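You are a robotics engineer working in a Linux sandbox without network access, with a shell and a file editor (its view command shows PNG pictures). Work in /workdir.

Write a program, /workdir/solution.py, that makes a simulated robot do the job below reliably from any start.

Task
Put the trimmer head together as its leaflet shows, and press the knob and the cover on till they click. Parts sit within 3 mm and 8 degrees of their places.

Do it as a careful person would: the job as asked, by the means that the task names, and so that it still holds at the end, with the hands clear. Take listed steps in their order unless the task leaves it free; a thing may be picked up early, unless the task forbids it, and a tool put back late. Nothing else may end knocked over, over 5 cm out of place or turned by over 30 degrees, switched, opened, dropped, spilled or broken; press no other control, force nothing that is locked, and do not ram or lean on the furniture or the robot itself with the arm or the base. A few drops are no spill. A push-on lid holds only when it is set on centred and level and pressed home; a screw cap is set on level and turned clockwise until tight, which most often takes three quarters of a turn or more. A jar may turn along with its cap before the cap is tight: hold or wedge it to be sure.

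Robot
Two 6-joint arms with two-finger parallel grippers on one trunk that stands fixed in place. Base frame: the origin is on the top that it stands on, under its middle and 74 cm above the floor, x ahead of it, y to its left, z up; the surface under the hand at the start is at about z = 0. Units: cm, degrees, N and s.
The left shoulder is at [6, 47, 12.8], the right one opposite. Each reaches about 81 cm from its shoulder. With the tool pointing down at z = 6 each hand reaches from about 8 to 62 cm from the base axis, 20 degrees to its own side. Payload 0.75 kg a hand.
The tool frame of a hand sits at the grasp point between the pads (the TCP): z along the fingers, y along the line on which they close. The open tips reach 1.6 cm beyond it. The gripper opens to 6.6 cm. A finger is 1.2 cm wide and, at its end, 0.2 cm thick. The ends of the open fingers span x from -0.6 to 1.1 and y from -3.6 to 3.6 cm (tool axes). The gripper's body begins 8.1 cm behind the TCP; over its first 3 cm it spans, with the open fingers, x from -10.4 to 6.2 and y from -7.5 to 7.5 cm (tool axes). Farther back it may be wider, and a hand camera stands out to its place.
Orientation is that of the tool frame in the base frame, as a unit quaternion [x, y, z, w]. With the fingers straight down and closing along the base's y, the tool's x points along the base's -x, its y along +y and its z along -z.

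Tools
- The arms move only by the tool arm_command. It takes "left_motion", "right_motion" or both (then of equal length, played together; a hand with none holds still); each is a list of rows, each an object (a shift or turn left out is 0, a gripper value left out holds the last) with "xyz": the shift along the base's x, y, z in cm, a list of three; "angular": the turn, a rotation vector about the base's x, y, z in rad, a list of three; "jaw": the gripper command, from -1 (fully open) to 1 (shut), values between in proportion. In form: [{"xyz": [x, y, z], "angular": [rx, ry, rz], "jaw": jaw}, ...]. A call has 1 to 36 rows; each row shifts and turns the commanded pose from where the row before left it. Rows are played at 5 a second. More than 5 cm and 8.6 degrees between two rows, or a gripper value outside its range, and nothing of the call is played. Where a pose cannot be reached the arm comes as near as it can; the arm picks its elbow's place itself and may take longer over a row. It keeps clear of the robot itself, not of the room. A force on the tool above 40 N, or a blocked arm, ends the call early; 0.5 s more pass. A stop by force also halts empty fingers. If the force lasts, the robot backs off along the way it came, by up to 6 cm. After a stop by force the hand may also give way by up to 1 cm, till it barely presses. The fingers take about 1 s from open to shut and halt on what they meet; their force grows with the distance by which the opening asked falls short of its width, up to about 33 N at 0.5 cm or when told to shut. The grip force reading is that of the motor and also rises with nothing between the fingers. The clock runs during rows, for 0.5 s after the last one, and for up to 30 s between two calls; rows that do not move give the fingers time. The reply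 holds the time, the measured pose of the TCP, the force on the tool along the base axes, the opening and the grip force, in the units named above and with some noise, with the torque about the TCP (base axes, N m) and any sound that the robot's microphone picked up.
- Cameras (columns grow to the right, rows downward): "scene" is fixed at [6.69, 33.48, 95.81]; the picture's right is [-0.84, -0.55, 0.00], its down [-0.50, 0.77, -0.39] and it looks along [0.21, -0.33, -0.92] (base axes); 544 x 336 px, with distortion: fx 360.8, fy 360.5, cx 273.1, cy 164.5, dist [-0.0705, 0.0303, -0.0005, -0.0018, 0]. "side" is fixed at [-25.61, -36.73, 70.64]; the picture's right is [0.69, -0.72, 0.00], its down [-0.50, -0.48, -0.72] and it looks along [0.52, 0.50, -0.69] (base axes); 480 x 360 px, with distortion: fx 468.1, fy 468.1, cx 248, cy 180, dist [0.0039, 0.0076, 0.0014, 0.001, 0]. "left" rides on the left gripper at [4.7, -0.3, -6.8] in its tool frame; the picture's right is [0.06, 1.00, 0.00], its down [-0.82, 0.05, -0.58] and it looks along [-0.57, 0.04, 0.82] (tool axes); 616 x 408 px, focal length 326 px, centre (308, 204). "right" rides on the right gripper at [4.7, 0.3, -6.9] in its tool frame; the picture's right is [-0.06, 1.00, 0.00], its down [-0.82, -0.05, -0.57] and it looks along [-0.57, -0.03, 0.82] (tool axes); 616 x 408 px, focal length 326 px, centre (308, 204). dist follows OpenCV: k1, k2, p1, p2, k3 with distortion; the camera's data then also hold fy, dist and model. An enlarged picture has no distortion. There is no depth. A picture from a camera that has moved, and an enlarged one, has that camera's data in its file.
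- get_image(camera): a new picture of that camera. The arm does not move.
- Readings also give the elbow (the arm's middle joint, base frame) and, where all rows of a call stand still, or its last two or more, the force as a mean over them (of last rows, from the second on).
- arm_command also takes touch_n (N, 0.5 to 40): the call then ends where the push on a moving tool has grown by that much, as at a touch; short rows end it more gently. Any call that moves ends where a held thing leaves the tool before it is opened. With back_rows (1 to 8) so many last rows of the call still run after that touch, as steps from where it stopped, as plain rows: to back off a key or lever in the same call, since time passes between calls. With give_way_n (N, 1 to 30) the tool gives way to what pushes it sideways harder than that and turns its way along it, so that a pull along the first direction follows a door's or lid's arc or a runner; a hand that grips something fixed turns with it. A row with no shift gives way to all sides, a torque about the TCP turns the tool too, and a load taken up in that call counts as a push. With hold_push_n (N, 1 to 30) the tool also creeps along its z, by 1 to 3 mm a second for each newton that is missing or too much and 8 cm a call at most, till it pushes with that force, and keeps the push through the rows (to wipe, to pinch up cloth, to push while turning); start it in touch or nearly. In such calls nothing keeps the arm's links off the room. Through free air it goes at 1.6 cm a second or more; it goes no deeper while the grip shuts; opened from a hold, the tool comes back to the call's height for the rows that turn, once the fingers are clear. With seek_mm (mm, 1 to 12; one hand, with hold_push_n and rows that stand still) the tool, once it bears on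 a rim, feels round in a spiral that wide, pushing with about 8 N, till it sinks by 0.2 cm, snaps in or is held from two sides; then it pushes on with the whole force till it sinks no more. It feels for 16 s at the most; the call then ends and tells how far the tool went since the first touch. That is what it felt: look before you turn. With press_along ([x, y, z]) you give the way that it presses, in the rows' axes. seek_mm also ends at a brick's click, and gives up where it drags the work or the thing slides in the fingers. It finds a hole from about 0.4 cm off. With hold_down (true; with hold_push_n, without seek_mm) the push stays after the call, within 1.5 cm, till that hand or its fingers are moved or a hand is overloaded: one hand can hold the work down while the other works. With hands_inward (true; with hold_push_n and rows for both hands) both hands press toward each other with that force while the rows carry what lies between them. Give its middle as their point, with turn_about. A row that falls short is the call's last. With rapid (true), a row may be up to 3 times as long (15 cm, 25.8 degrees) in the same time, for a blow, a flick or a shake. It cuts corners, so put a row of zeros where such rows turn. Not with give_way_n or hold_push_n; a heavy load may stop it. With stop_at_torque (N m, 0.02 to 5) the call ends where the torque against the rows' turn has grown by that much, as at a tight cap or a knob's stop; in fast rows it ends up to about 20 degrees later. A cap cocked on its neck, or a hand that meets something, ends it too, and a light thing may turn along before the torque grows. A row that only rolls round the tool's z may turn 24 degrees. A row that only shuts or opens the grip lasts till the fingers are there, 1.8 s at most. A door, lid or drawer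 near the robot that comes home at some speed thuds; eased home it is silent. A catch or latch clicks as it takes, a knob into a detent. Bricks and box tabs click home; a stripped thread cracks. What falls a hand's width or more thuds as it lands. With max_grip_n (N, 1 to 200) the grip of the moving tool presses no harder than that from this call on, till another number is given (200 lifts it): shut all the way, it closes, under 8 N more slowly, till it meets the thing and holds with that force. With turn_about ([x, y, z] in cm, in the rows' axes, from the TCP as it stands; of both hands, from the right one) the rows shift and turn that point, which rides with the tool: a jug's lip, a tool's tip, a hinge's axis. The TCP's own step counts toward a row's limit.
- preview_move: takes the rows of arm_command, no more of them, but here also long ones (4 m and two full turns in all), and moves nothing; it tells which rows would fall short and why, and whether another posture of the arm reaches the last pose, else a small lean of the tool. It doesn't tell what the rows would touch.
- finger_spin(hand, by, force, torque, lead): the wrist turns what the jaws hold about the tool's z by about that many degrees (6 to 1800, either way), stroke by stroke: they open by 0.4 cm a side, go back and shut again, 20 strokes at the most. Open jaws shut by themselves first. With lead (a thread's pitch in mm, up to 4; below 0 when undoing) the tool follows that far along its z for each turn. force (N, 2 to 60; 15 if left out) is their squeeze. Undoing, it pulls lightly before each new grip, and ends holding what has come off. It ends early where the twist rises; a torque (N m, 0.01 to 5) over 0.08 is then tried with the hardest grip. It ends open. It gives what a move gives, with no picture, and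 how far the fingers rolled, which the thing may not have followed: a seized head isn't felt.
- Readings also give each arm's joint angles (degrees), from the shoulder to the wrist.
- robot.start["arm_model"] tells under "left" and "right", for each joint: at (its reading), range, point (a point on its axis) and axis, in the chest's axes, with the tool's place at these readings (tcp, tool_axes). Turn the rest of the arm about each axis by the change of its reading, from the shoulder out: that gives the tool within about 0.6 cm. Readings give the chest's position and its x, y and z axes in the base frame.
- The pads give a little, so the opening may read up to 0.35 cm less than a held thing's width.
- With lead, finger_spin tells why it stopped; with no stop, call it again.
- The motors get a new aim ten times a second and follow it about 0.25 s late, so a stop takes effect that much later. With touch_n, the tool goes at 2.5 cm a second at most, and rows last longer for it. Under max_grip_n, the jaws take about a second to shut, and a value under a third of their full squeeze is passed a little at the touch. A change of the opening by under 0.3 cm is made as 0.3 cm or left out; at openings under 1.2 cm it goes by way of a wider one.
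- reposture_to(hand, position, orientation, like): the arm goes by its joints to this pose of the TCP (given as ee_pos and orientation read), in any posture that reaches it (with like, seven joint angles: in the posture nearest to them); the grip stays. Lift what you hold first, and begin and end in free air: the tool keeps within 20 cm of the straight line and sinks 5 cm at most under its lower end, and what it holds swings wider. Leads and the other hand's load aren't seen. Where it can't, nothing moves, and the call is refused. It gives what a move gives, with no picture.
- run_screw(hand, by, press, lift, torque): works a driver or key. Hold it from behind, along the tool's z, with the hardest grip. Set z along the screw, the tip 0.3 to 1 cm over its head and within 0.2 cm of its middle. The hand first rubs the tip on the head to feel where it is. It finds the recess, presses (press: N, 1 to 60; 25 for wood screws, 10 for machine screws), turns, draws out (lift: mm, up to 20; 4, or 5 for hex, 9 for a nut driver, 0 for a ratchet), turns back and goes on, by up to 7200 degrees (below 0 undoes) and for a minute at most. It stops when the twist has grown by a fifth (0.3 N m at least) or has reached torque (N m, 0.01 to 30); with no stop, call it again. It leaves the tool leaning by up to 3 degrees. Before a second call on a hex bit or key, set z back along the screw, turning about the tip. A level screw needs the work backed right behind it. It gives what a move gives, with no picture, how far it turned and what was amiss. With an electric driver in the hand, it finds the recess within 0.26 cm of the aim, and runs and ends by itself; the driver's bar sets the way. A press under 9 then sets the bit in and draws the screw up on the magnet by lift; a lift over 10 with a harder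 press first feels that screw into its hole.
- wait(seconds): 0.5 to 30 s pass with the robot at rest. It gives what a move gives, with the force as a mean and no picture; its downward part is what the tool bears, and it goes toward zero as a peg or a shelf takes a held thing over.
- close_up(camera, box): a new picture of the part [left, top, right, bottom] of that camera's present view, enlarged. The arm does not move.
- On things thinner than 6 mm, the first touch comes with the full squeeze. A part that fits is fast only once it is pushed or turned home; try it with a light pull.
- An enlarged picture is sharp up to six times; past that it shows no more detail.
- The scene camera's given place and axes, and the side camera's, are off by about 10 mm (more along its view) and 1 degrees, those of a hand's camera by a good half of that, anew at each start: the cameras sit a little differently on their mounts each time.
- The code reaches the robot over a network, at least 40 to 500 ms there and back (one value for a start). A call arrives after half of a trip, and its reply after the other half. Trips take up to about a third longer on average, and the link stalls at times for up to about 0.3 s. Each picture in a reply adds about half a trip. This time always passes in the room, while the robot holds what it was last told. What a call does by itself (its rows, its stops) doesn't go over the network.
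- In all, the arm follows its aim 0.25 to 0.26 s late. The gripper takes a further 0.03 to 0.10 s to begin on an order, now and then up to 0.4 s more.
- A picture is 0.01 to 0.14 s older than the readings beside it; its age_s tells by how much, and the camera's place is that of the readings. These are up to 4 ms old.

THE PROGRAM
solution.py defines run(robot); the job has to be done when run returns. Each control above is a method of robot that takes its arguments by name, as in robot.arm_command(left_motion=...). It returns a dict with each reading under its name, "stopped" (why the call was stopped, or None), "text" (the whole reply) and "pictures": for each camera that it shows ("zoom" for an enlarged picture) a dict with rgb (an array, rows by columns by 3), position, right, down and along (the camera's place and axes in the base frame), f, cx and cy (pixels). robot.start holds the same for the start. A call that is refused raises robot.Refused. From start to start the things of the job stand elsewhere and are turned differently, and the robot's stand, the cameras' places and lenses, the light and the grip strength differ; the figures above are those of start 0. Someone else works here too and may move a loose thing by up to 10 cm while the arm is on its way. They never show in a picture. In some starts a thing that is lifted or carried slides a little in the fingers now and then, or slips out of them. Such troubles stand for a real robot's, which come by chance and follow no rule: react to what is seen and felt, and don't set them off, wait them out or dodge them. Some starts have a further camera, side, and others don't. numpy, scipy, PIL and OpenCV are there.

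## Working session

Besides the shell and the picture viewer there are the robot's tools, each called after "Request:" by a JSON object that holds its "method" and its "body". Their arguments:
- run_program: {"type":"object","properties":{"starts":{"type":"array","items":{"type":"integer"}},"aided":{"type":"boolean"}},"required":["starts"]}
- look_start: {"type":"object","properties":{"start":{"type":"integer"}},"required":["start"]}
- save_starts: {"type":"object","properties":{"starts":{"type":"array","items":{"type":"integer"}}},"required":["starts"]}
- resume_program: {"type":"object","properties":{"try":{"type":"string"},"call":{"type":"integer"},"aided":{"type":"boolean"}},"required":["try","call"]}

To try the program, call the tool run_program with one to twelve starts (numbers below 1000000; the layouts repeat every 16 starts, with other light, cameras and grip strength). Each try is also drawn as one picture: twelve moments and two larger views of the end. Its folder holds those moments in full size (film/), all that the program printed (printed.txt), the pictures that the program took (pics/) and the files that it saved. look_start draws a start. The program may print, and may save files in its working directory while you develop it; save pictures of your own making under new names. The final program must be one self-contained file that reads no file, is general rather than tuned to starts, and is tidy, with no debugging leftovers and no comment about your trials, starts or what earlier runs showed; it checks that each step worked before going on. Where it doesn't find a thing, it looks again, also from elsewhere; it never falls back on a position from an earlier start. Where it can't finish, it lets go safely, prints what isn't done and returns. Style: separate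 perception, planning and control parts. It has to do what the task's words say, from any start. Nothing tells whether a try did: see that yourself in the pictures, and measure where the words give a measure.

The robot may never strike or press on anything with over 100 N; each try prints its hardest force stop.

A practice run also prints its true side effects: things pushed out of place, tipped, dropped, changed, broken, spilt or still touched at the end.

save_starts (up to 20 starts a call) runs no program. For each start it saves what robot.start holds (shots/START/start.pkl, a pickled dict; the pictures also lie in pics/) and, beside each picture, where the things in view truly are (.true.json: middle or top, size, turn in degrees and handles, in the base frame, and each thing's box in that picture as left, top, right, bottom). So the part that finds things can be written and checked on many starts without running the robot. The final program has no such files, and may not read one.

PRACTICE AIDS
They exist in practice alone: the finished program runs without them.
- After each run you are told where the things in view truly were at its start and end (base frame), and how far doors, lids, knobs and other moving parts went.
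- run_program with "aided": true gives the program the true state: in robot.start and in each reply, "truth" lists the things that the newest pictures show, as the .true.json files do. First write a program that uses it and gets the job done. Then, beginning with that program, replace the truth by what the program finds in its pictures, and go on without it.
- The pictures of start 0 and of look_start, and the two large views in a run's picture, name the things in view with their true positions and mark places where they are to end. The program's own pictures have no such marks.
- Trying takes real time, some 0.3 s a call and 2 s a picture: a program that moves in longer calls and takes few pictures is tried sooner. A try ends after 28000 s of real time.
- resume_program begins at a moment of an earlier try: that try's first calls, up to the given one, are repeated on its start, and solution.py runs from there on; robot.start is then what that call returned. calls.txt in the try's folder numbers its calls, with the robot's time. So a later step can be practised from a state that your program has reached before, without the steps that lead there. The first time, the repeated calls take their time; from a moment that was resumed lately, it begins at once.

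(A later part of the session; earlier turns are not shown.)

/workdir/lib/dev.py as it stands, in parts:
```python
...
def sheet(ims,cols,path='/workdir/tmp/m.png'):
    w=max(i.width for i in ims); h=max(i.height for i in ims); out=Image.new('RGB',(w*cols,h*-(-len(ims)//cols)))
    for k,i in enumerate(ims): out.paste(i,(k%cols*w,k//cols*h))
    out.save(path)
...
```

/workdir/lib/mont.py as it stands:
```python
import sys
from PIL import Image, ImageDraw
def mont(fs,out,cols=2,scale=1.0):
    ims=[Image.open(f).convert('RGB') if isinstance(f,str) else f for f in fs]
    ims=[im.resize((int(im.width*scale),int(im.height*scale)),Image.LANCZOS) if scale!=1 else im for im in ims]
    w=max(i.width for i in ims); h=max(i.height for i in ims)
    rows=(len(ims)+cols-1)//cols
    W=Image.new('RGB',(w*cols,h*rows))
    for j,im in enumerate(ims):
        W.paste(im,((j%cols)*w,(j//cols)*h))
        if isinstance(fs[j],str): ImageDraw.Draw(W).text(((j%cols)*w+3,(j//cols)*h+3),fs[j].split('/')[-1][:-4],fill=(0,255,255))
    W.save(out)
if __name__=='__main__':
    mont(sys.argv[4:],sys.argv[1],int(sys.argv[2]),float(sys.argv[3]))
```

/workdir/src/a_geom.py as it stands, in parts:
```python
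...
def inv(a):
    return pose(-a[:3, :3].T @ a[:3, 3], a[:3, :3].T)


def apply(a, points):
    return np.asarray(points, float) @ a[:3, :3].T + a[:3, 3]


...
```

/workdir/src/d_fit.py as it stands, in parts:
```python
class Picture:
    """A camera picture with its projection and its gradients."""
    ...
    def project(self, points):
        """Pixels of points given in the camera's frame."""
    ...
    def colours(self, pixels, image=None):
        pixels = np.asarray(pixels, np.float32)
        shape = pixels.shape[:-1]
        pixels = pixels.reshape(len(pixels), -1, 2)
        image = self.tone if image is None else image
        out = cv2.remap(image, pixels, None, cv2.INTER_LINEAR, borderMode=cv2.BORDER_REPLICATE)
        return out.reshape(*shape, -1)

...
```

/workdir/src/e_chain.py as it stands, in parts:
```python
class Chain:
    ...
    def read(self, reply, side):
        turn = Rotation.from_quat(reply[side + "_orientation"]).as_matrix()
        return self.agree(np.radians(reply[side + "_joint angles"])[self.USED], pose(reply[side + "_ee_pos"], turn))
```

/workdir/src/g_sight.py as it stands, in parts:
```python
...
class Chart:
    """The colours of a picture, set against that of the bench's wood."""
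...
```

```bash
cd /workdir && cat exp/base.py exp/ins.py exp/log.py lib/dev.py
```

```text
NAMES={'housing':'trimmer head housing','eyelet':'line eyelet','hub':'drive hub','spring':'bump spring','spool':'wound spool','knob':'bump knob','cover':'spool cover'}
class X:
    def __init__(s,robot):
        s.robot=Logged(robot); s.arms={k:Arm(s.robot,k) for k in('left','right')}; s.sv=Survey([a.calibration for a in s.arms.values()]); s.keep=[]
        for a in s.arms.values(): s.sv.add(a.calibration,None,Sight(a).fit_fingers())
        for a in s.arms.values(): s.park(a)
    def park(s,a):
        T=a.tool; T[2,3]=max(T[2,3],18); a.calibration.angles(T) is None or a.go(T); a.go(pose((30,47*np.sign(a.chain.shoulder[1]),25),hand_down(0)),4.5)
    def truth(s,kind):
        r=s.robot.get_image(camera='scene')
        return [upright(*t['centre'][:2],t['centre'][2]-kind.height/2,t['yaw']*DEG) for t in r['truth'] if t['name']==NAMES[kind.name]]
    def outlook(s,a,pt,dist,yaw,lean=(0,0),beta=25):
        R=hand_down(yaw,lean); return pose(pt-R@(a.calibration.mount[:3,3]+dist*np.array([-np.sin(beta*DEG),0,np.cos(beta*DEG)])),R)
    def home_yaw(s,a,pt): d=pt[:2]-a.chain.shoulder[:2]; return np.arctan2(d[1],d[0])
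    def calibrate(s,a,W):
        stay=W if isinstance(W,Stay) else Stay(W); pt=apply(stay.place,HOUSING.middle); y0=s.home_yaw(a,pt); fw=polar(1,y0); out=np.array([fw[1],-fw[0]]); n=0
        for yaw,lean,d in((0,(0,0),24),(-1.1,out*.3,20),(1.1,fw*.25+out*.1,20),(-.3,-fw*.25+out*.1,20),(0.3,(0,0),18)):
            T=s.outlook(a,pt,d,y0+yaw,lean)
            if a.angles_for(T) is None: print('skip view'); continue
            a.go(T); S=Sight(a); g=stay.place
            f=S.find(HOUSING,[pose((0,0,z))@g@upright(0,0,0,y) for z in((-1,0,1) if n<2 else (0,)) for y in((-.07,0,.07) if n<2 else (0,))],4 if n<2 else 1.5,[3,3,3,.1,.1,.1]); n+=1
            pass
            if f.share>0.65: s.sv.add(a.calibration,S.angles,f,stay)
        print(a.side,a.calibration.zeros/DEG); return stay
    def see(s,a,kind,W,doubt=1.2,yaws=(0,),others=()):
        S=Sight(a); f=S.find(kind,[W@upright(0,0,0,y) for y in yaws],doubt,[2,2,.03,.003,.003,.15 if kind.period else .001],others); P=S.eye@f.place
        s.keep.append(dict(tag=s.robot.tag,kind=kind.name,pic=dict(rgb=S.last.rgb,f=S.last.focal[0],cx=S.last.centre[0]+.5,cy=S.last.centre[1]+.5,position=np.zeros(3),right=[1,0,0],down=[0,1,0],along=[0,0,1]),place=f.place,eye=S.eye,screens=S.screens(others),share=f.share))
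        f.share<.65 and print('  see',kind.name,round(f.share,2),f.count,gap(W,P)[:3],gap(W,P)[3:]/DEG); return P
    def pick(s,a,kind,W,yaw=None,force=15):
        s.robot.tag='pick '+kind.name
        pt=apply(W,kind.middle); y0=s.home_yaw(a,pt) if yaw is None else yaw
        if kind is EYELET: y0=y0+wrap(yaw_of(W)+np.pi/2-y0,np.pi)
        if kind is COVER: y0=y0+wrap(yaw_of(W)-y0,np.pi)
        def grasp(W,up=0): 
            R=hand_down(y0 if kind is not EYELET else y0+wrap(yaw_of(W)+np.pi/2-y0,np.pi)); return pose(W[:3,3]*(1,1,0)+UP*(kind.hold+up)-R@TIP,R)
        op=min(6.6,kind.width+2.0)
        a.go(grasp(W,9),opening=6.6); W=s.see(a,kind,W,1.5,np.arange(12)*30*DEG if kind is SPRING else (0,))
        a.go(grasp(W,kind.height-kind.hold+1.2),1.5,opening=op); a.settle(grasp(W,kind.height-kind.hold+1.2),within=.15); W=s.see(a,kind,W,.5)
        a.go(grasp(W),0.7); a.settle(grasp(W),within=.1); W=s.see(a,kind,W,.4)
        a.jaws(0,force); print('  width',a.opening,a.reply[a.side+'_gripper_force'],a.miss(grasp(W),TIP)); W=s.see(a,kind,W,.4)
        hold=inv(a.tool)@W; print('  hold',hold[:3,3]); a.go(grasp(W,8),1.5); s.see(a,kind,a.tool@hold,.4); return hold,W
    def put(s,a,hold,W,kind):
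        T=W@inv(hold); a.go(pose((0,0,6))@T); a.go(pose((0,0,.6))@T,1); a.go(pose((0,0,-.1))@T,.3); a.jaws(min(6.6,kind.width+1.5)); a.go(pose((0,0,8))@T,1.5)
    def save(s,**kw): s.robot.save(keep=s.keep,**kw)
def rec(s,kind,S,f,others=()):
    s.keep.append(dict(tag=s.robot.tag,kind=kind.name,pic=dict(rgb=S.last.rgb,f=S.last.focal[0],cx=S.last.centre[0]+.5,cy=S.last.centre[1]+.5,position=np.zeros(3),right=[1,0,0],down=[0,1,0],along=[0,0,1]),place=f.place,eye=S.eye,screens=S.screens(others),share=f.share))
def both(s,a,kind,hold,H,inside=(),doubt=.5):
    S=Sight(a); W=a.tool@hold; ins=[(k,H@p) for k,p in inside]
    f=S.find(HOUSING,[H],doubt,[1,1,.03,.003,.003,.1],[(kind,W)]+ins); rec(s,HOUSING,S,f,[(kind,W)]+ins); H2=S.eye@f.place
    ins=[(k,H2@p) for k,p in inside]
    g=S.find(kind,[W],.15,[.05,.05,.05,.01,.01,.01] ,[(HOUSING,H2)]+ins); rec(s,kind,S,g,[(HOUSING,H2)]+ins); W2=S.eye@g.place
    print('  both',round(f.share,2),f.count,gap(H,H2)[:3],gap(H,H2)[3:]/DEG,'|',round(g.share,2),g.count,gap(W,W2)[:3],gap(W,W2)[3:]/DEG)
    return H2,inv(a.tool)@W2
def rel(a,hold,seat):
    d=untwist(inv(seat)@a.tool@hold); return f'{d[:3]} {d[3:]/DEG}'
def tell(x,*kinds):
    r=x.robot.get_image(camera='scene')
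    for t in r['truth']:
        if t['name'] in [NAMES[k.name] for k in kinds or (HOUSING,EYELET,HUB,SPRING,SPOOL,KNOB,COVER)]: print('   T',t['name'],t['centre'],t['yaw'],t['tilt'])
def extra(a): return [l for l in a.reply['text'].split('\n') if not re.match(r'(left|right)_|chest|clock|right joints|left joints',l)]
def fetch(x,a,kind,which=0):
    x.park(a); W=[w for w in x.truth(kind) if w[2,3]<1 or kind is COVER]; W=W[min(which,len(W)-1)]
    pt=apply(W,kind.middle); a.go(pose(W[:3,3]+UP*12,hand_down(x.home_yaw(a,pt))),opening=6.6)
    W=min(x.truth(kind) or [W],key=lambda w:norm(w[:3,3]-W[:3,3]))
    return x.pick(a,kind,W)
def approach(x,a,kind,hold,st,p,entry,inside,within):
    H=st.place; x.robot.tag='ins '+kind.name; pt=hold[:3,3]
    T=lambda up:pose((0,0,up))@H@p@inv(hold)
    a.go(T(entry+2.5)); H,hold=both(x,a,kind,hold,H,inside,doubt=1)
    a.go(T(entry+.8),1); a.settle(T(entry+.8),pt,.1); H,hold=both(x,a,kind,hold,H,inside)
    a.go(T(entry+.25),.3); ok=a.settle(T(entry+.25),pt,within,.15,12); print(' settled',ok,rel(a,hold,H@p))
    st.place=H; return hold
def step(x,a,hold,st,p,up,pace,label,turn=0):
    a.go(pose((0,0,up))@st.place@p@upright(0,0,0,turn)@inv(hold),pace); print(' ',label,up,rel(a,hold,st.place@p),a.reply[a.side+'_contact_force'],extra(a)); return (inv(st.place@p)@a.tool@hold)[2,3]
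def eyelet(x,a,st,side):
    hold,W=fetch(x,a,EYELET); H=st.place
    p=min([pose((4.85*side,0,2.0))@upright(0,0,0,y) for y in(0,np.pi)],key=lambda p:abs(a.calibration.angles(H@p@inv(hold))[5]))
    for k in range(5):
        hold=approach(x,a,EYELET,hold,st,p,1.8,[],.04)
        if step(x,a,hold,st,p,1.3,.15,'down')<1.6: break
    step(x,a,hold,st,p,-.2,.3,'home'); st.place,hold=both(x,a,EYELET,hold,st.place,doubt=.3)
    a.jaws(2.2); a.go(pose((0,0,4))@a.tool,1); tell(x,HOUSING,EYELET); return (EYELET,p)
def roundpose(x,a,hold,st,z,turn=0):
    y=x.home_yaw(a,st.place[:3,3])+turn; Wp=pose(turn=hand_down(y))@hold
    return inv(st.place)@upright(*st.place[:2,3],z,yaw_of(Wp))
def run(robot):
    x=X(robot); L,R=x.arms['left'],x.arms['right']
    try:
        st=x.calibrate(L,x.truth(HOUSING)[0]); x.park(L); x.calibrate(R,st); x.park(R); st=Stay(st.place.copy())
        ins=[eyelet(x,L,st,1),eyelet(x,L,st,-1)]
        a=L; hold,W=fetch(x,a,HUB); p=roundpose(x,a,hold,st,.4,-.5); hold=approach(x,a,HUB,hold,st,p,1.16,ins,.05)
        for t in range(0,75,4):
            z=step(x,a,hold,st,p,.5,.2,'turn%d'%t,t*DEG); a.bias[1:3]=0
            if z<.7: break
        step(x,a,hold,st,p,-.2,.3,'home',t*DEG); st.place,hold=both(x,a,HUB,hold,st.place,ins,doubt=.3); a.jaws(3.6); a.go(pose((0,0,4))@a.tool,1); tell(x,HOUSING,HUB); ins.append((HUB,p))
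        hold,W=fetch(x,a,SPRING); p=roundpose(x,a,hold,st,1.81); hold=approach(x,a,SPRING,hold,st,p,.8,ins,.05)
        step(x,a,hold,st,p,.4,.15,'down'); step(x,a,hold,st,p,-.1,.15,'home'); st.place,hold=both(x,a,SPRING,hold,st.place,ins,doubt=.3); a.jaws(3.2); a.go(pose((0,0,4))@a.tool,1); tell(x,HOUSING,SPRING); ins.append((SPRING,p))
        hold,W=fetch(x,a,SPOOL); p=roundpose(x,a,hold,st,1.3); hold=approach(x,a,SPOOL,hold,st,p,3.1,ins,.07)
        for up in(2.6,2,1.4,.9,.4,0): step(x,a,hold,st,p,up,.2,'down')
        st.place,hold=both(x,a,SPOOL,hold,st.place,ins,doubt=.3); a.jaws(4.6); a.go(pose((0,0,4))@a.tool,1); tell(x,HOUSING,SPOOL); x.park(L); ins=ins[:2]+[(SPOOL,p)]
        x.state=dict(st=st.place,cal={k:a.calibration.values for k,a in x.arms.items()})
        a=R; hold,W=fetch(x,a,KNOB); p=roundpose(x,a,hold,st,3.9); hold=approach(x,a,KNOB,hold,st,p,2.0,ins,.07); a.jaws(0,200)
        for up in(1.6,1,.5,0,-.5,-1,-1.5,-2,-2.5,-3,-3.5):
            step(x,a,hold,st,p,up,.2,'down'); a.bias[1:3]=0
            if 'click' in a.reply['text']: break
        tell(x,HOUSING,SPOOL,KNOB); st.place,hold=both(x,a,KNOB,hold,st.place,ins,doubt=.3); a.go(a.tool,.3); a.jaws(5.8); a.go(pose((0,0,4))@a.tool,1); tell(x,HOUSING,SPOOL,KNOB); ins.append((KNOB,p))
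        hold,W=fetch(x,a,COVER); H=st.place
        p=min([upright(0,0,3.0,y) for y in(0,np.pi)],key=lambda p:abs(a.calibration.angles(H@p@inv(hold))[5]))
        hold=approach(x,a,COVER,hold,st,p,3.0,ins,.07); a.jaws(0,200)
        for up in(2.4,1.8,1.2): step(x,a,hold,st,p,up,.2,'down')
        st.place,hold=both(x,a,COVER,hold,st.place,ins,doubt=.3)
        for up in(.6,0,-.5,-1,-1.5,-2,-2.5,-3):
            step(x,a,hold,st,p,up,.2,'down'); a.bias[1:3]=0
            if 'click' in a.reply['text']: break
        tell(x); st.place,hold=both(x,a,COVER,hold,st.place,ins,doubt=.3); a.go(a.tool,.3); a.jaws(6.6); a.go(pose((0,0,4))@a.tool,1); x.park(a); tell(x)
    finally: x.save()


import pickle
np.set_printoptions(precision=2, suppress=True, linewidth=170)
class Logged:
    def __init__(s, robot):
        s._r = robot; s.start = robot.start; s.Refused = robot.Refused; s.tag = ''
        s.log = [dict(name='start', kw={}, r={k: v for k, v in robot.start.items() if k != 'pictures'}, pics=robot.start.get('pictures'), tag='')]
    def __getattr__(s, name):
        f = getattr(s._r, name)
        def call(**kw):
            r = f(**kw)
            s.log.append(dict(name=name, kw=kw, r={k: v for k, v in r.items() if k != 'pictures'}, pics=r.get('pictures'), tag=s.tag))
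            return r
        return call
    def save(s, **more):
        pickle.dump(s.log, open('log.pkl', 'wb'))
        if more: pickle.dump(more, open('more.pkl', 'wb'))
import sys,glob,pickle,json,os
sys.path.insert(0,'/workdir/lib')
from PIL import Image, ImageDraw
from mont import mont
for f in sorted(glob.glob('/workdir/src/*.py')):
    exec(compile(open(f).read(),f,'exec'))
np.set_printoptions(precision=3,suppress=True,linewidth=170)
def overlay(pic,items,label='',crop=None,scale=1):
    im=Image.fromarray(pic.rgb)
    if scale!=1: im=im.resize((im.width*scale,im.height*scale),Image.BICUBIC)
    d=ImageDraw.Draw(im)
    for shape,place,screens in items:
        o=Outline(pic,shape,place,screens,spacing=5/scale)
        if not len(o): continue
        o.search(5); m,t=o.misses(place,1.2)
        for (u,v),w in zip((o.pixels+.5)*scale-.5,t):
            d.point([(round(u),round(v)),(round(u)+1,round(v))],fill=(0,255,0) if w>0.4 else (255,0,255))
    if crop is not None: im=im.crop([c*scale for c in crop]); d=ImageDraw.Draw(im)
    d.text((3,14),label,fill=(0,255,255))
    return im
def lastrun(): return sorted(glob.glob('/workdir/runs/*'))[-1]
def rundir(n): return glob.glob(f'/workdir/runs/{n:03d}_*')[0] if isinstance(n,int) else '/workdir/runs/'+n
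def views(n):
    """groups of pictures taken from one spot in an experiment log"""
    L=pickle.load(open(rundir(n)+'/log.pkl','rb')); out=[]; st=None; cur=None; truth=None
    for e in L:
        if 'left_ee_pos' in e['r']: st=e['r']; cur=None
        if e['name'] in('get_image','close_up'):
            cam=e['kw']['camera']; p=Picture(list(e['pics'].values())[0])
            if cur is None or cur['cam']!=cam:
                cur=dict(cam=cam,pics=[],st=st,tag=e.get('tag',''),start=L[0]['r'],truth=e['r'].get('truth')); out.append(cur)
            cur['pics'].append(p)
    return out
def bundle(make,params,items,free,rounds=(3,2,1.2,1.0,1.0),verbose=True):
    """items: dicts with pics, place, screens. Fits shape parameters and the poses."""
    params=dict(params); free=list(free); p0=np.array([params[k] for k in free])
    for sigma in rounds:
        cache={}
        def get(kw):
            key=str(kw)
            if key not in cache: cache[key]=(make(**params,**kw),[make(**{**params,k:params[k]+1e-3},**kw) for k in free])
            return cache[key]
        outs=[]
        for it in items:
            os_=[]
            for p in it['pics']:
                shape,shapes=get(getattr(p,'kw',{}))
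                eye=inv(it['place'])[:3,3]; s0=shape.segments(eye); ds=[(s.segments(eye)-s0)/1e-3 for s in shapes]
                o=Outline(p,shape,it['place'],it.get('screens'),spacing=3)
                if not len(o): continue
                o.search(3*sigma+2); o.base=o.points.copy()
                o.D=np.stack([d[o.index,0]*(1-o.share)+d[o.index,1]*o.share for d in ds],-1); os_.append(o)
            outs.append(os_)
        x=np.zeros(len(free)); n=len(free)
        for _ in range(12):
            N=n+6*len(items); H=np.eye(N)*1e-1; g=np.zeros(N); H[:n,:n]+=np.eye(n)*30; g[:n]+=30*(p0-np.array([params[k] for k in free])-x)
            for i,(it,os_) in enumerate(zip(items,outs)):
                idx=np.r_[np.arange(n),n+6*i+np.arange(6)]
                if 'spread' in it:
                    S=np.diag(1/np.array(it['spread'])**2); H[np.ix_(idx[n:],idx[n:])]+=S; g[idx[n:]]+=S@untwist(inv(it['place'])@it['prior'])
                for o in os_:
                    o.points=o.base+o.D@x
                    m,t=o.misses(it['place'],sigma); J=o.jacobian(it['place'])
                    J=np.column_stack([np.einsum('ij,ijk->ik',J[:,:3],o.D),J])
                    H[np.ix_(idx,idx)]+=(J.T*t)@J; g[idx]+=(J.T*t)@m
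            d=np.linalg.solve(H,g)*1.3; x+=d[:n]
            for i,it in enumerate(items): it['place']=it['place']@twist(d[n+6*i:n+6*i+6])
        for k,v in zip(free,x): params[k]+=v
    sd=np.sqrt(np.diag(np.linalg.inv(H)))[:n]
    for it,os_ in zip(items,outs):
        it['share']=np.concatenate([o.misses(it['place'],1.2)[1] for o in os_]).mean() if os_ else 0
    if verbose:
        print('  '.join(f'{k}={params[k]:.3f}({s*1000:.0f})' for k,s in zip(free,sd))); print('shares',np.round([it['share'] for it in items],2))
    return params
def plot(series,xl=None,yl=None,size=(380,280),title='',lines=False):
    im=Image.new('RGB',size,'white'); d=ImageDraw.Draw(im); X=np.concatenate([np.ravel(s[0]) for s in series]); Y=np.concatenate([np.ravel(s[1]) for s in series])
    xl=xl or (X.min(),X.max()+1e-9); yl=yl or (Y.min(),Y.max()+1e-9)
    f=lambda x,y:(30+(x-xl[0])/(xl[1]-xl[0])*(size[0]-40),size[1]-20-(y-yl[0])/(yl[1]-yl[0])*(size[1]-35))
    def ticks(l):
        s=10**np.floor(np.log10((l[1]-l[0])/4)); s*=[k for k in(1,2,5,10) if (l[1]-l[0])/(s*k)<=9][0]; return np.arange(np.ceil(l[0]/s)*s,l[1],s)
    for t in ticks(xl): d.line([f(t,yl[0]),f(t,yl[1])],fill=(120,)*3 if abs(t)<1e-9 else (220,)*3); d.text((f(t,yl[0])[0]-8,size[1]-16),'%.3g'%round(t,6),fill='black')
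    for t in ticks(yl): d.line([f(xl[0],t),f(xl[1],t)],fill=(120,)*3 if abs(t)<1e-9 else (220,)*3); d.text((1,f(0,t)[1]-5),'%.3g'%round(t,6),fill='black')
    for s,c in zip(series,['red','green','blue','orange','purple','black','cyan']*9):
        P=[f(x,y) for x,y in zip(np.ravel(s[0]),np.ravel(s[1]))]
        if lines: d.line(P,fill=c)
        for u,v in P: d.ellipse([u-1,v-1,u+1,v+1],fill=c)
    d.text((40,1),title,fill='black'); return im
def sheet(ims,cols,path='/workdir/tmp/m.png'):
    w=max(i.width for i in ims); h=max(i.height for i in ims); out=Image.new('RGB',(w*cols,h*-(-len(ims)//cols)))
    for k,i in enumerate(ims): out.paste(i,(k%cols*w,k//cols*h))
    out.save(path)
KINDS={k.name:k for k in(HOUSING,EYELET,HUB,SPRING,SPOOL,KNOB,COVER)}
def aspic(rgb,f,c): return Picture(dict(rgb=rgb,f=f,cx=c[0],cy=c[1],position=np.zeros(3),right=[1,0,0],down=[0,1,0],along=[0,0,1]))
def more(run=None): return pickle.load(open((lastrun() if run is None else rundir(run))+'/more.pkl','rb'))
def kept(K,cols=3,path='/workdir/tmp/m.png',scale=1.0,marks=True):
    ims=[overlay(Picture(k['pic']),[(KINDS[k['kind']].shape,k['place'],k['screens'])] if marks else [],f"{k['tag']} {k['kind']} {k['share']:.2f}") for k in K]
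    sheet([i.resize((int(i.width*scale),int(i.height*scale)),Image.LANCZOS) for i in ims],cols,path)
```

View /workdir/start0/pics/000_scene.png

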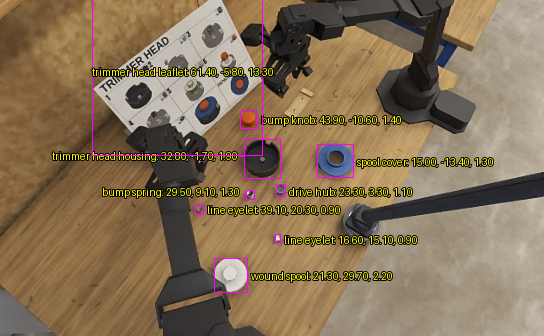

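```bash
cd /workdir && cat > tmp/lay.py <<'E'
import json,glob,pickle,numpy as np
for s in range(16):
    seen={}
    for ss in (s,s+16):
      for f in glob.glob(f'shots/{ss}/pics/*.true.json'):
        d=json.load(open(f))
        d=d if isinstance(d,list) else d.get('things',d)
        for t in d:
            c=t.get('centre') or t.get('middle') or t.get('top')
            key=(t['name'],round(c[0]/3),round(c[1]/3))
            if ss==s: seen[key]=(t['name'].split()[-1][:5],round(c[0]),round(c[1]),round(t.get('yaw',0)),round(t.get('tilt',0)))
    print(s,' '.join(f'{a}({x},{y}'+(f';{w}' if a in('housi','leafl') else '')+(f' t{t}' if t else '')+')' for a,x,y,w,t in sorted(seen.values()) if True))
E
python3 tmp/lay.py; ls shots/0 shots/0/pics; head -c 700 shots/0/pics/*scene*.true.json
```

```text
0 cover(15,-13) eyele(17,15) eyele(39,20) housi(33,-2;-78) hub(23,3) knob(44,-11) leafl(61,-6;-98) spool(21,30) sprin(30,9)
1 cover(44,-20) eyele(44,12) eyele(48,16) housi(43,-3;-144) hub(26,27) knob(19,-10) leafl(65,3;-86) spool(15,8) sprin(26,12)
2 cover(37,-4) eyele(17,12) eyele(37,15) housi(28,14;107) hub(9,10) knob(12,-4) leafl(60,16;-96) spool(24,32) sprin(39,19)
3 cover(38,-19) eyele(23,-9) eyele(36,5) housi(41,-5;178) hub(43,27) knob(42,-42) leafl(63,-5;-93) spool(27,18) sprin(49,7)
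4 cover(53,-20) eyele(17,1) eyele(39,3) housi(29,-3;167) hub(38,-3) knob(18,-19) leafl(66,12;-79) spool(22,33) sprin(32,19)
5 cover(28,-16) eyele(7,34) eyele(21,30) housi(25,-1;-89) hub(15,13) knob(9,-4) leafl(53,9;-95) spool(31,20) sprin(23,10)
6 cover(27,-24 t4) eyele(15,10) eyele(23,-1) housi(32,13;171) hub(11,-2) knob(30,1) leafl(55,-6;-94) spool(23,28) sprin(10,6)
7 cover(29,-22 t5) eyele(17,10) eyele(22,23) housi(37,24;-48) hub(44,6) knob(32,2) leafl(59,-8;-83) spool(22,40) sprin(34,11)
8 cover(40,-14) eyele(24,12) eyele(33,29) housi(32,1;97) hub(22,-2) knob(27,-15) leafl(62,-4;-85) spool(42,18) sprin(22,5)
9 cover(3,-30) eyele(12,-17) eyele(25,23) housi(17,-6;37) hub(23,5) knob(20,-18) spool(8,18) spool(59,34) sprin(28,-21)
10 cover(25,-24 t3) eyele(20,10) eyele(39,28) housi(29,11;-78) hub(28,21) knob(39,-9) leafl(59,10;-96) spool(20,37) sprin(16,1)
11 cover(44,-18) eyele(11,30) eyele(36,27) housi(26,7;-32) hub(22,31) knob(21,-10) leafl(67,8;-84) spool(42,44) sprin(46,0)
12 cover(50,-24) eyele(18,14) eyele(28,-11) housi(34,4;-91) hub(14,19) knob(12,-12) leafl(61,8;-72) spool(24,29) sprin(32,-6)
13 cover(36,-8 t10) eyele(33,11) eyele(36,31) housi(38,20;-102) hub(15,7) knob(25,24) leafl(63,24;-74) spool(24,34) sprin(39,4)
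14 cover(27,-25 t2) eyele(17,-9) eyele(41,38) housi(33,-1;166) hub(18,8) knob(29,11) spool(37,26) sprin(31,36)
15 cover(6,-29) eyele(31,-10) eyele(34,-4) housi(17,-9;174) hub(11,21) knob(5,12) leafl(53,9;-76) spool(24,14) sprin(24,25)
shots/0:
pics
start.pkl

shots/0/pics:
000_left.json
000_left.png
000_left.true.json
000_right.json
000_right.png
000_right.true.json
000_scene.json
000_scene.png
000_scene.true.json
000_side.json
000_side.png
000_side.true.json
{"time_s": 0.0, "things": [{"name": "trimmer head housing", "centre": [32.8, -1.7, 1.9], "size": [10.1, 10.4, 3.8], "yaw": -78.0, "tilt": 0, "foot_top_z": [0.0, 3.8], "box": [244, 139, 280, 178]}, {"name": "line eyelet", "centre": [39.1, 20.3, 0.9], "size": [1.0, 2.0, 1.8], "yaw": 9.0, "tilt": 0, "foot_top_z": [0.0, 1.8], "box": [195, 204, 203, 214]}, {"name": "line eyelet", "centre": [16.6, 15.1, 0.9], "size": [1.0, 2.0, 1.8], "yaw": -136.0, "tilt": 0, "foot_top_z": [0.0, 1.8], "box": [275, 234, 280, 242]}, {"name": "drive hub", "centre": [23.3, 3.3, 1.1], "size": [2.6, 2.6, 2.2], "yaw": 161.0, "tilt": 0, "foot_top_z": [0.0, 2.2], "box": [276, 184, 285, 196]}, {"name": "bump spring", "centr
```

```bash
cd /workdir && cat > tmp/v.py <<'E'
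exec(open('lib/dev.py').read())
ims=[]
for s in (0,9):
    st=pickle.load(open(f'shots/{s}/start.pkl','rb'))
    for c in('left','right','scene'): ims.append(Image.fromarray(st['pictures'][c]['rgb']))
sheet(ims,3)
E
python3 tmp/v.py
```

```text
(no output)
```

View /workdir/tmp/m.png

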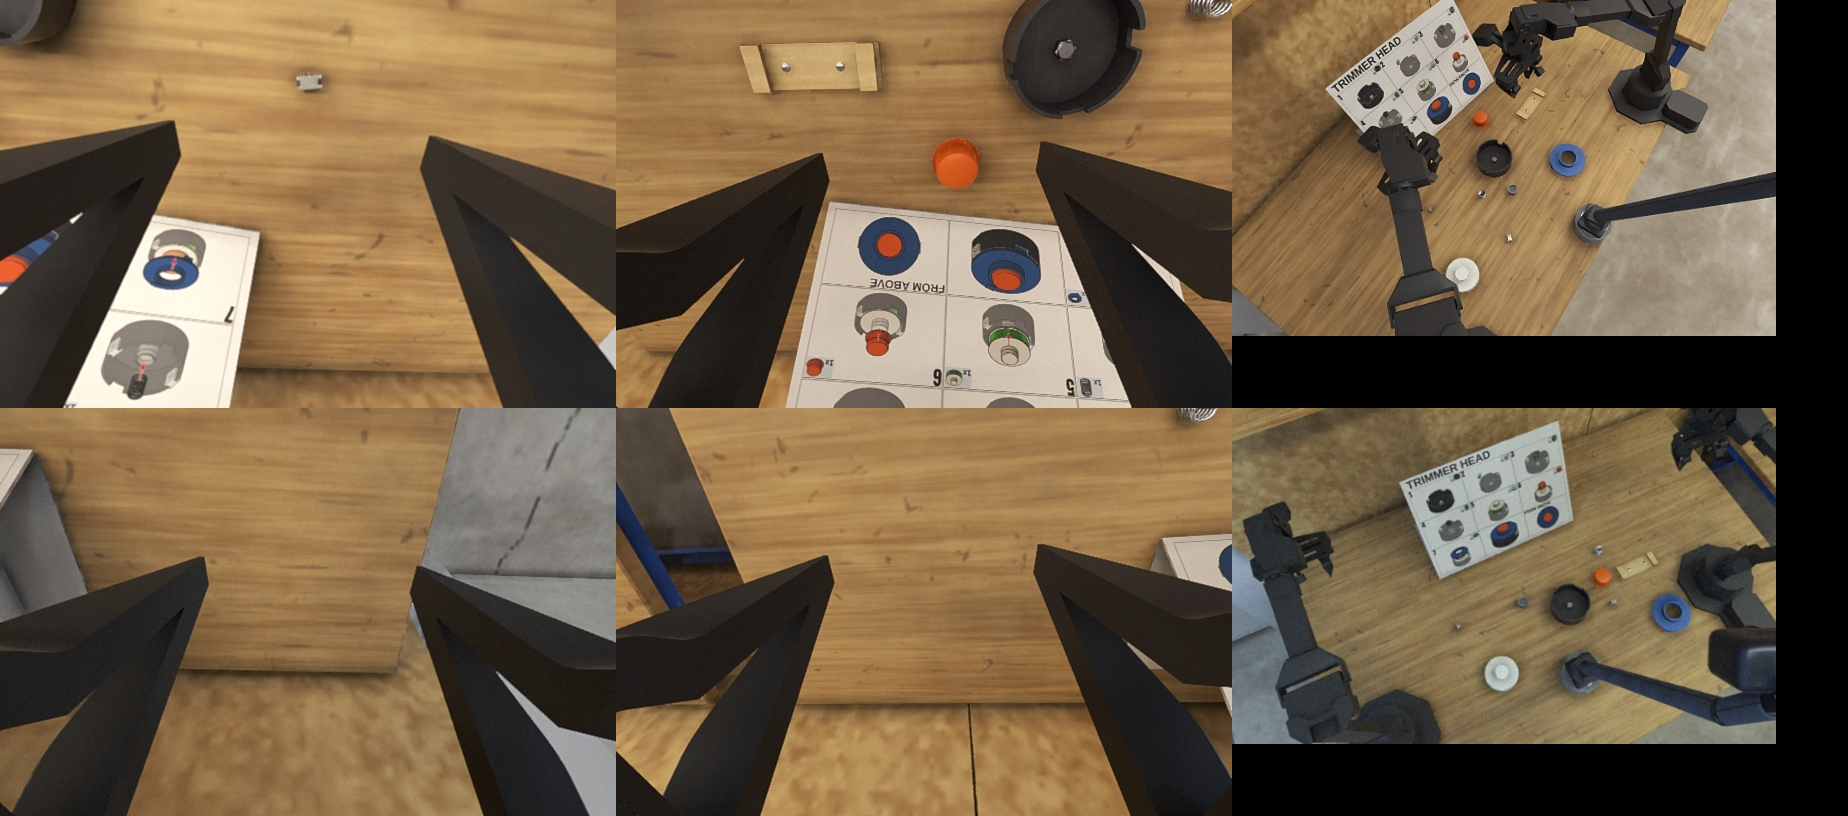

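```bash
cd /workdir && cat > tmp/busy.py <<'E'
exec(open('lib/dev.py').read())
ims=[]
for s in range(0,32,2):
    s=s+(s//16)
    st=pickle.load(open(f'shots/{s}/start.pkl','rb'))
    p=Picture(st['pictures']['scene']); ch=Chart(p,p.told)
    cells=np.moveaxis(np.indices(Chart.SIZE),0,-1)*Chart.CELL+Chart.CORNER
    pts=np.dstack([cells,np.full(Chart.SIZE,0.5)])
    px=p.project(apply(inv(p.told),pts))
    top=p.colours(px,p.rgb.astype(np.float32))
    L=np.log(top[...,1]+8).astype(np.float32)
    d=np.abs(cv2.GaussianBlur(L,(0,0),1.5)-cv2.medianBlur((L*40).astype(np.uint8),51)/40)
    d=cv2.GaussianBlur(d.astype(np.float32),(0,0),3)
    out=top.copy(); m=d>0.1
    out[m]=out[m]*.5+np.array([127,0,127])
    im=Image.fromarray(out[40:260,80:400].astype(np.uint8)[::-1,::-1]); ImageDraw.Draw(im).text((2,2),str(s)); ims.append(im)
sheet(ims,4)
E
python3 tmp/busy.py
```

```text
(no output)
```

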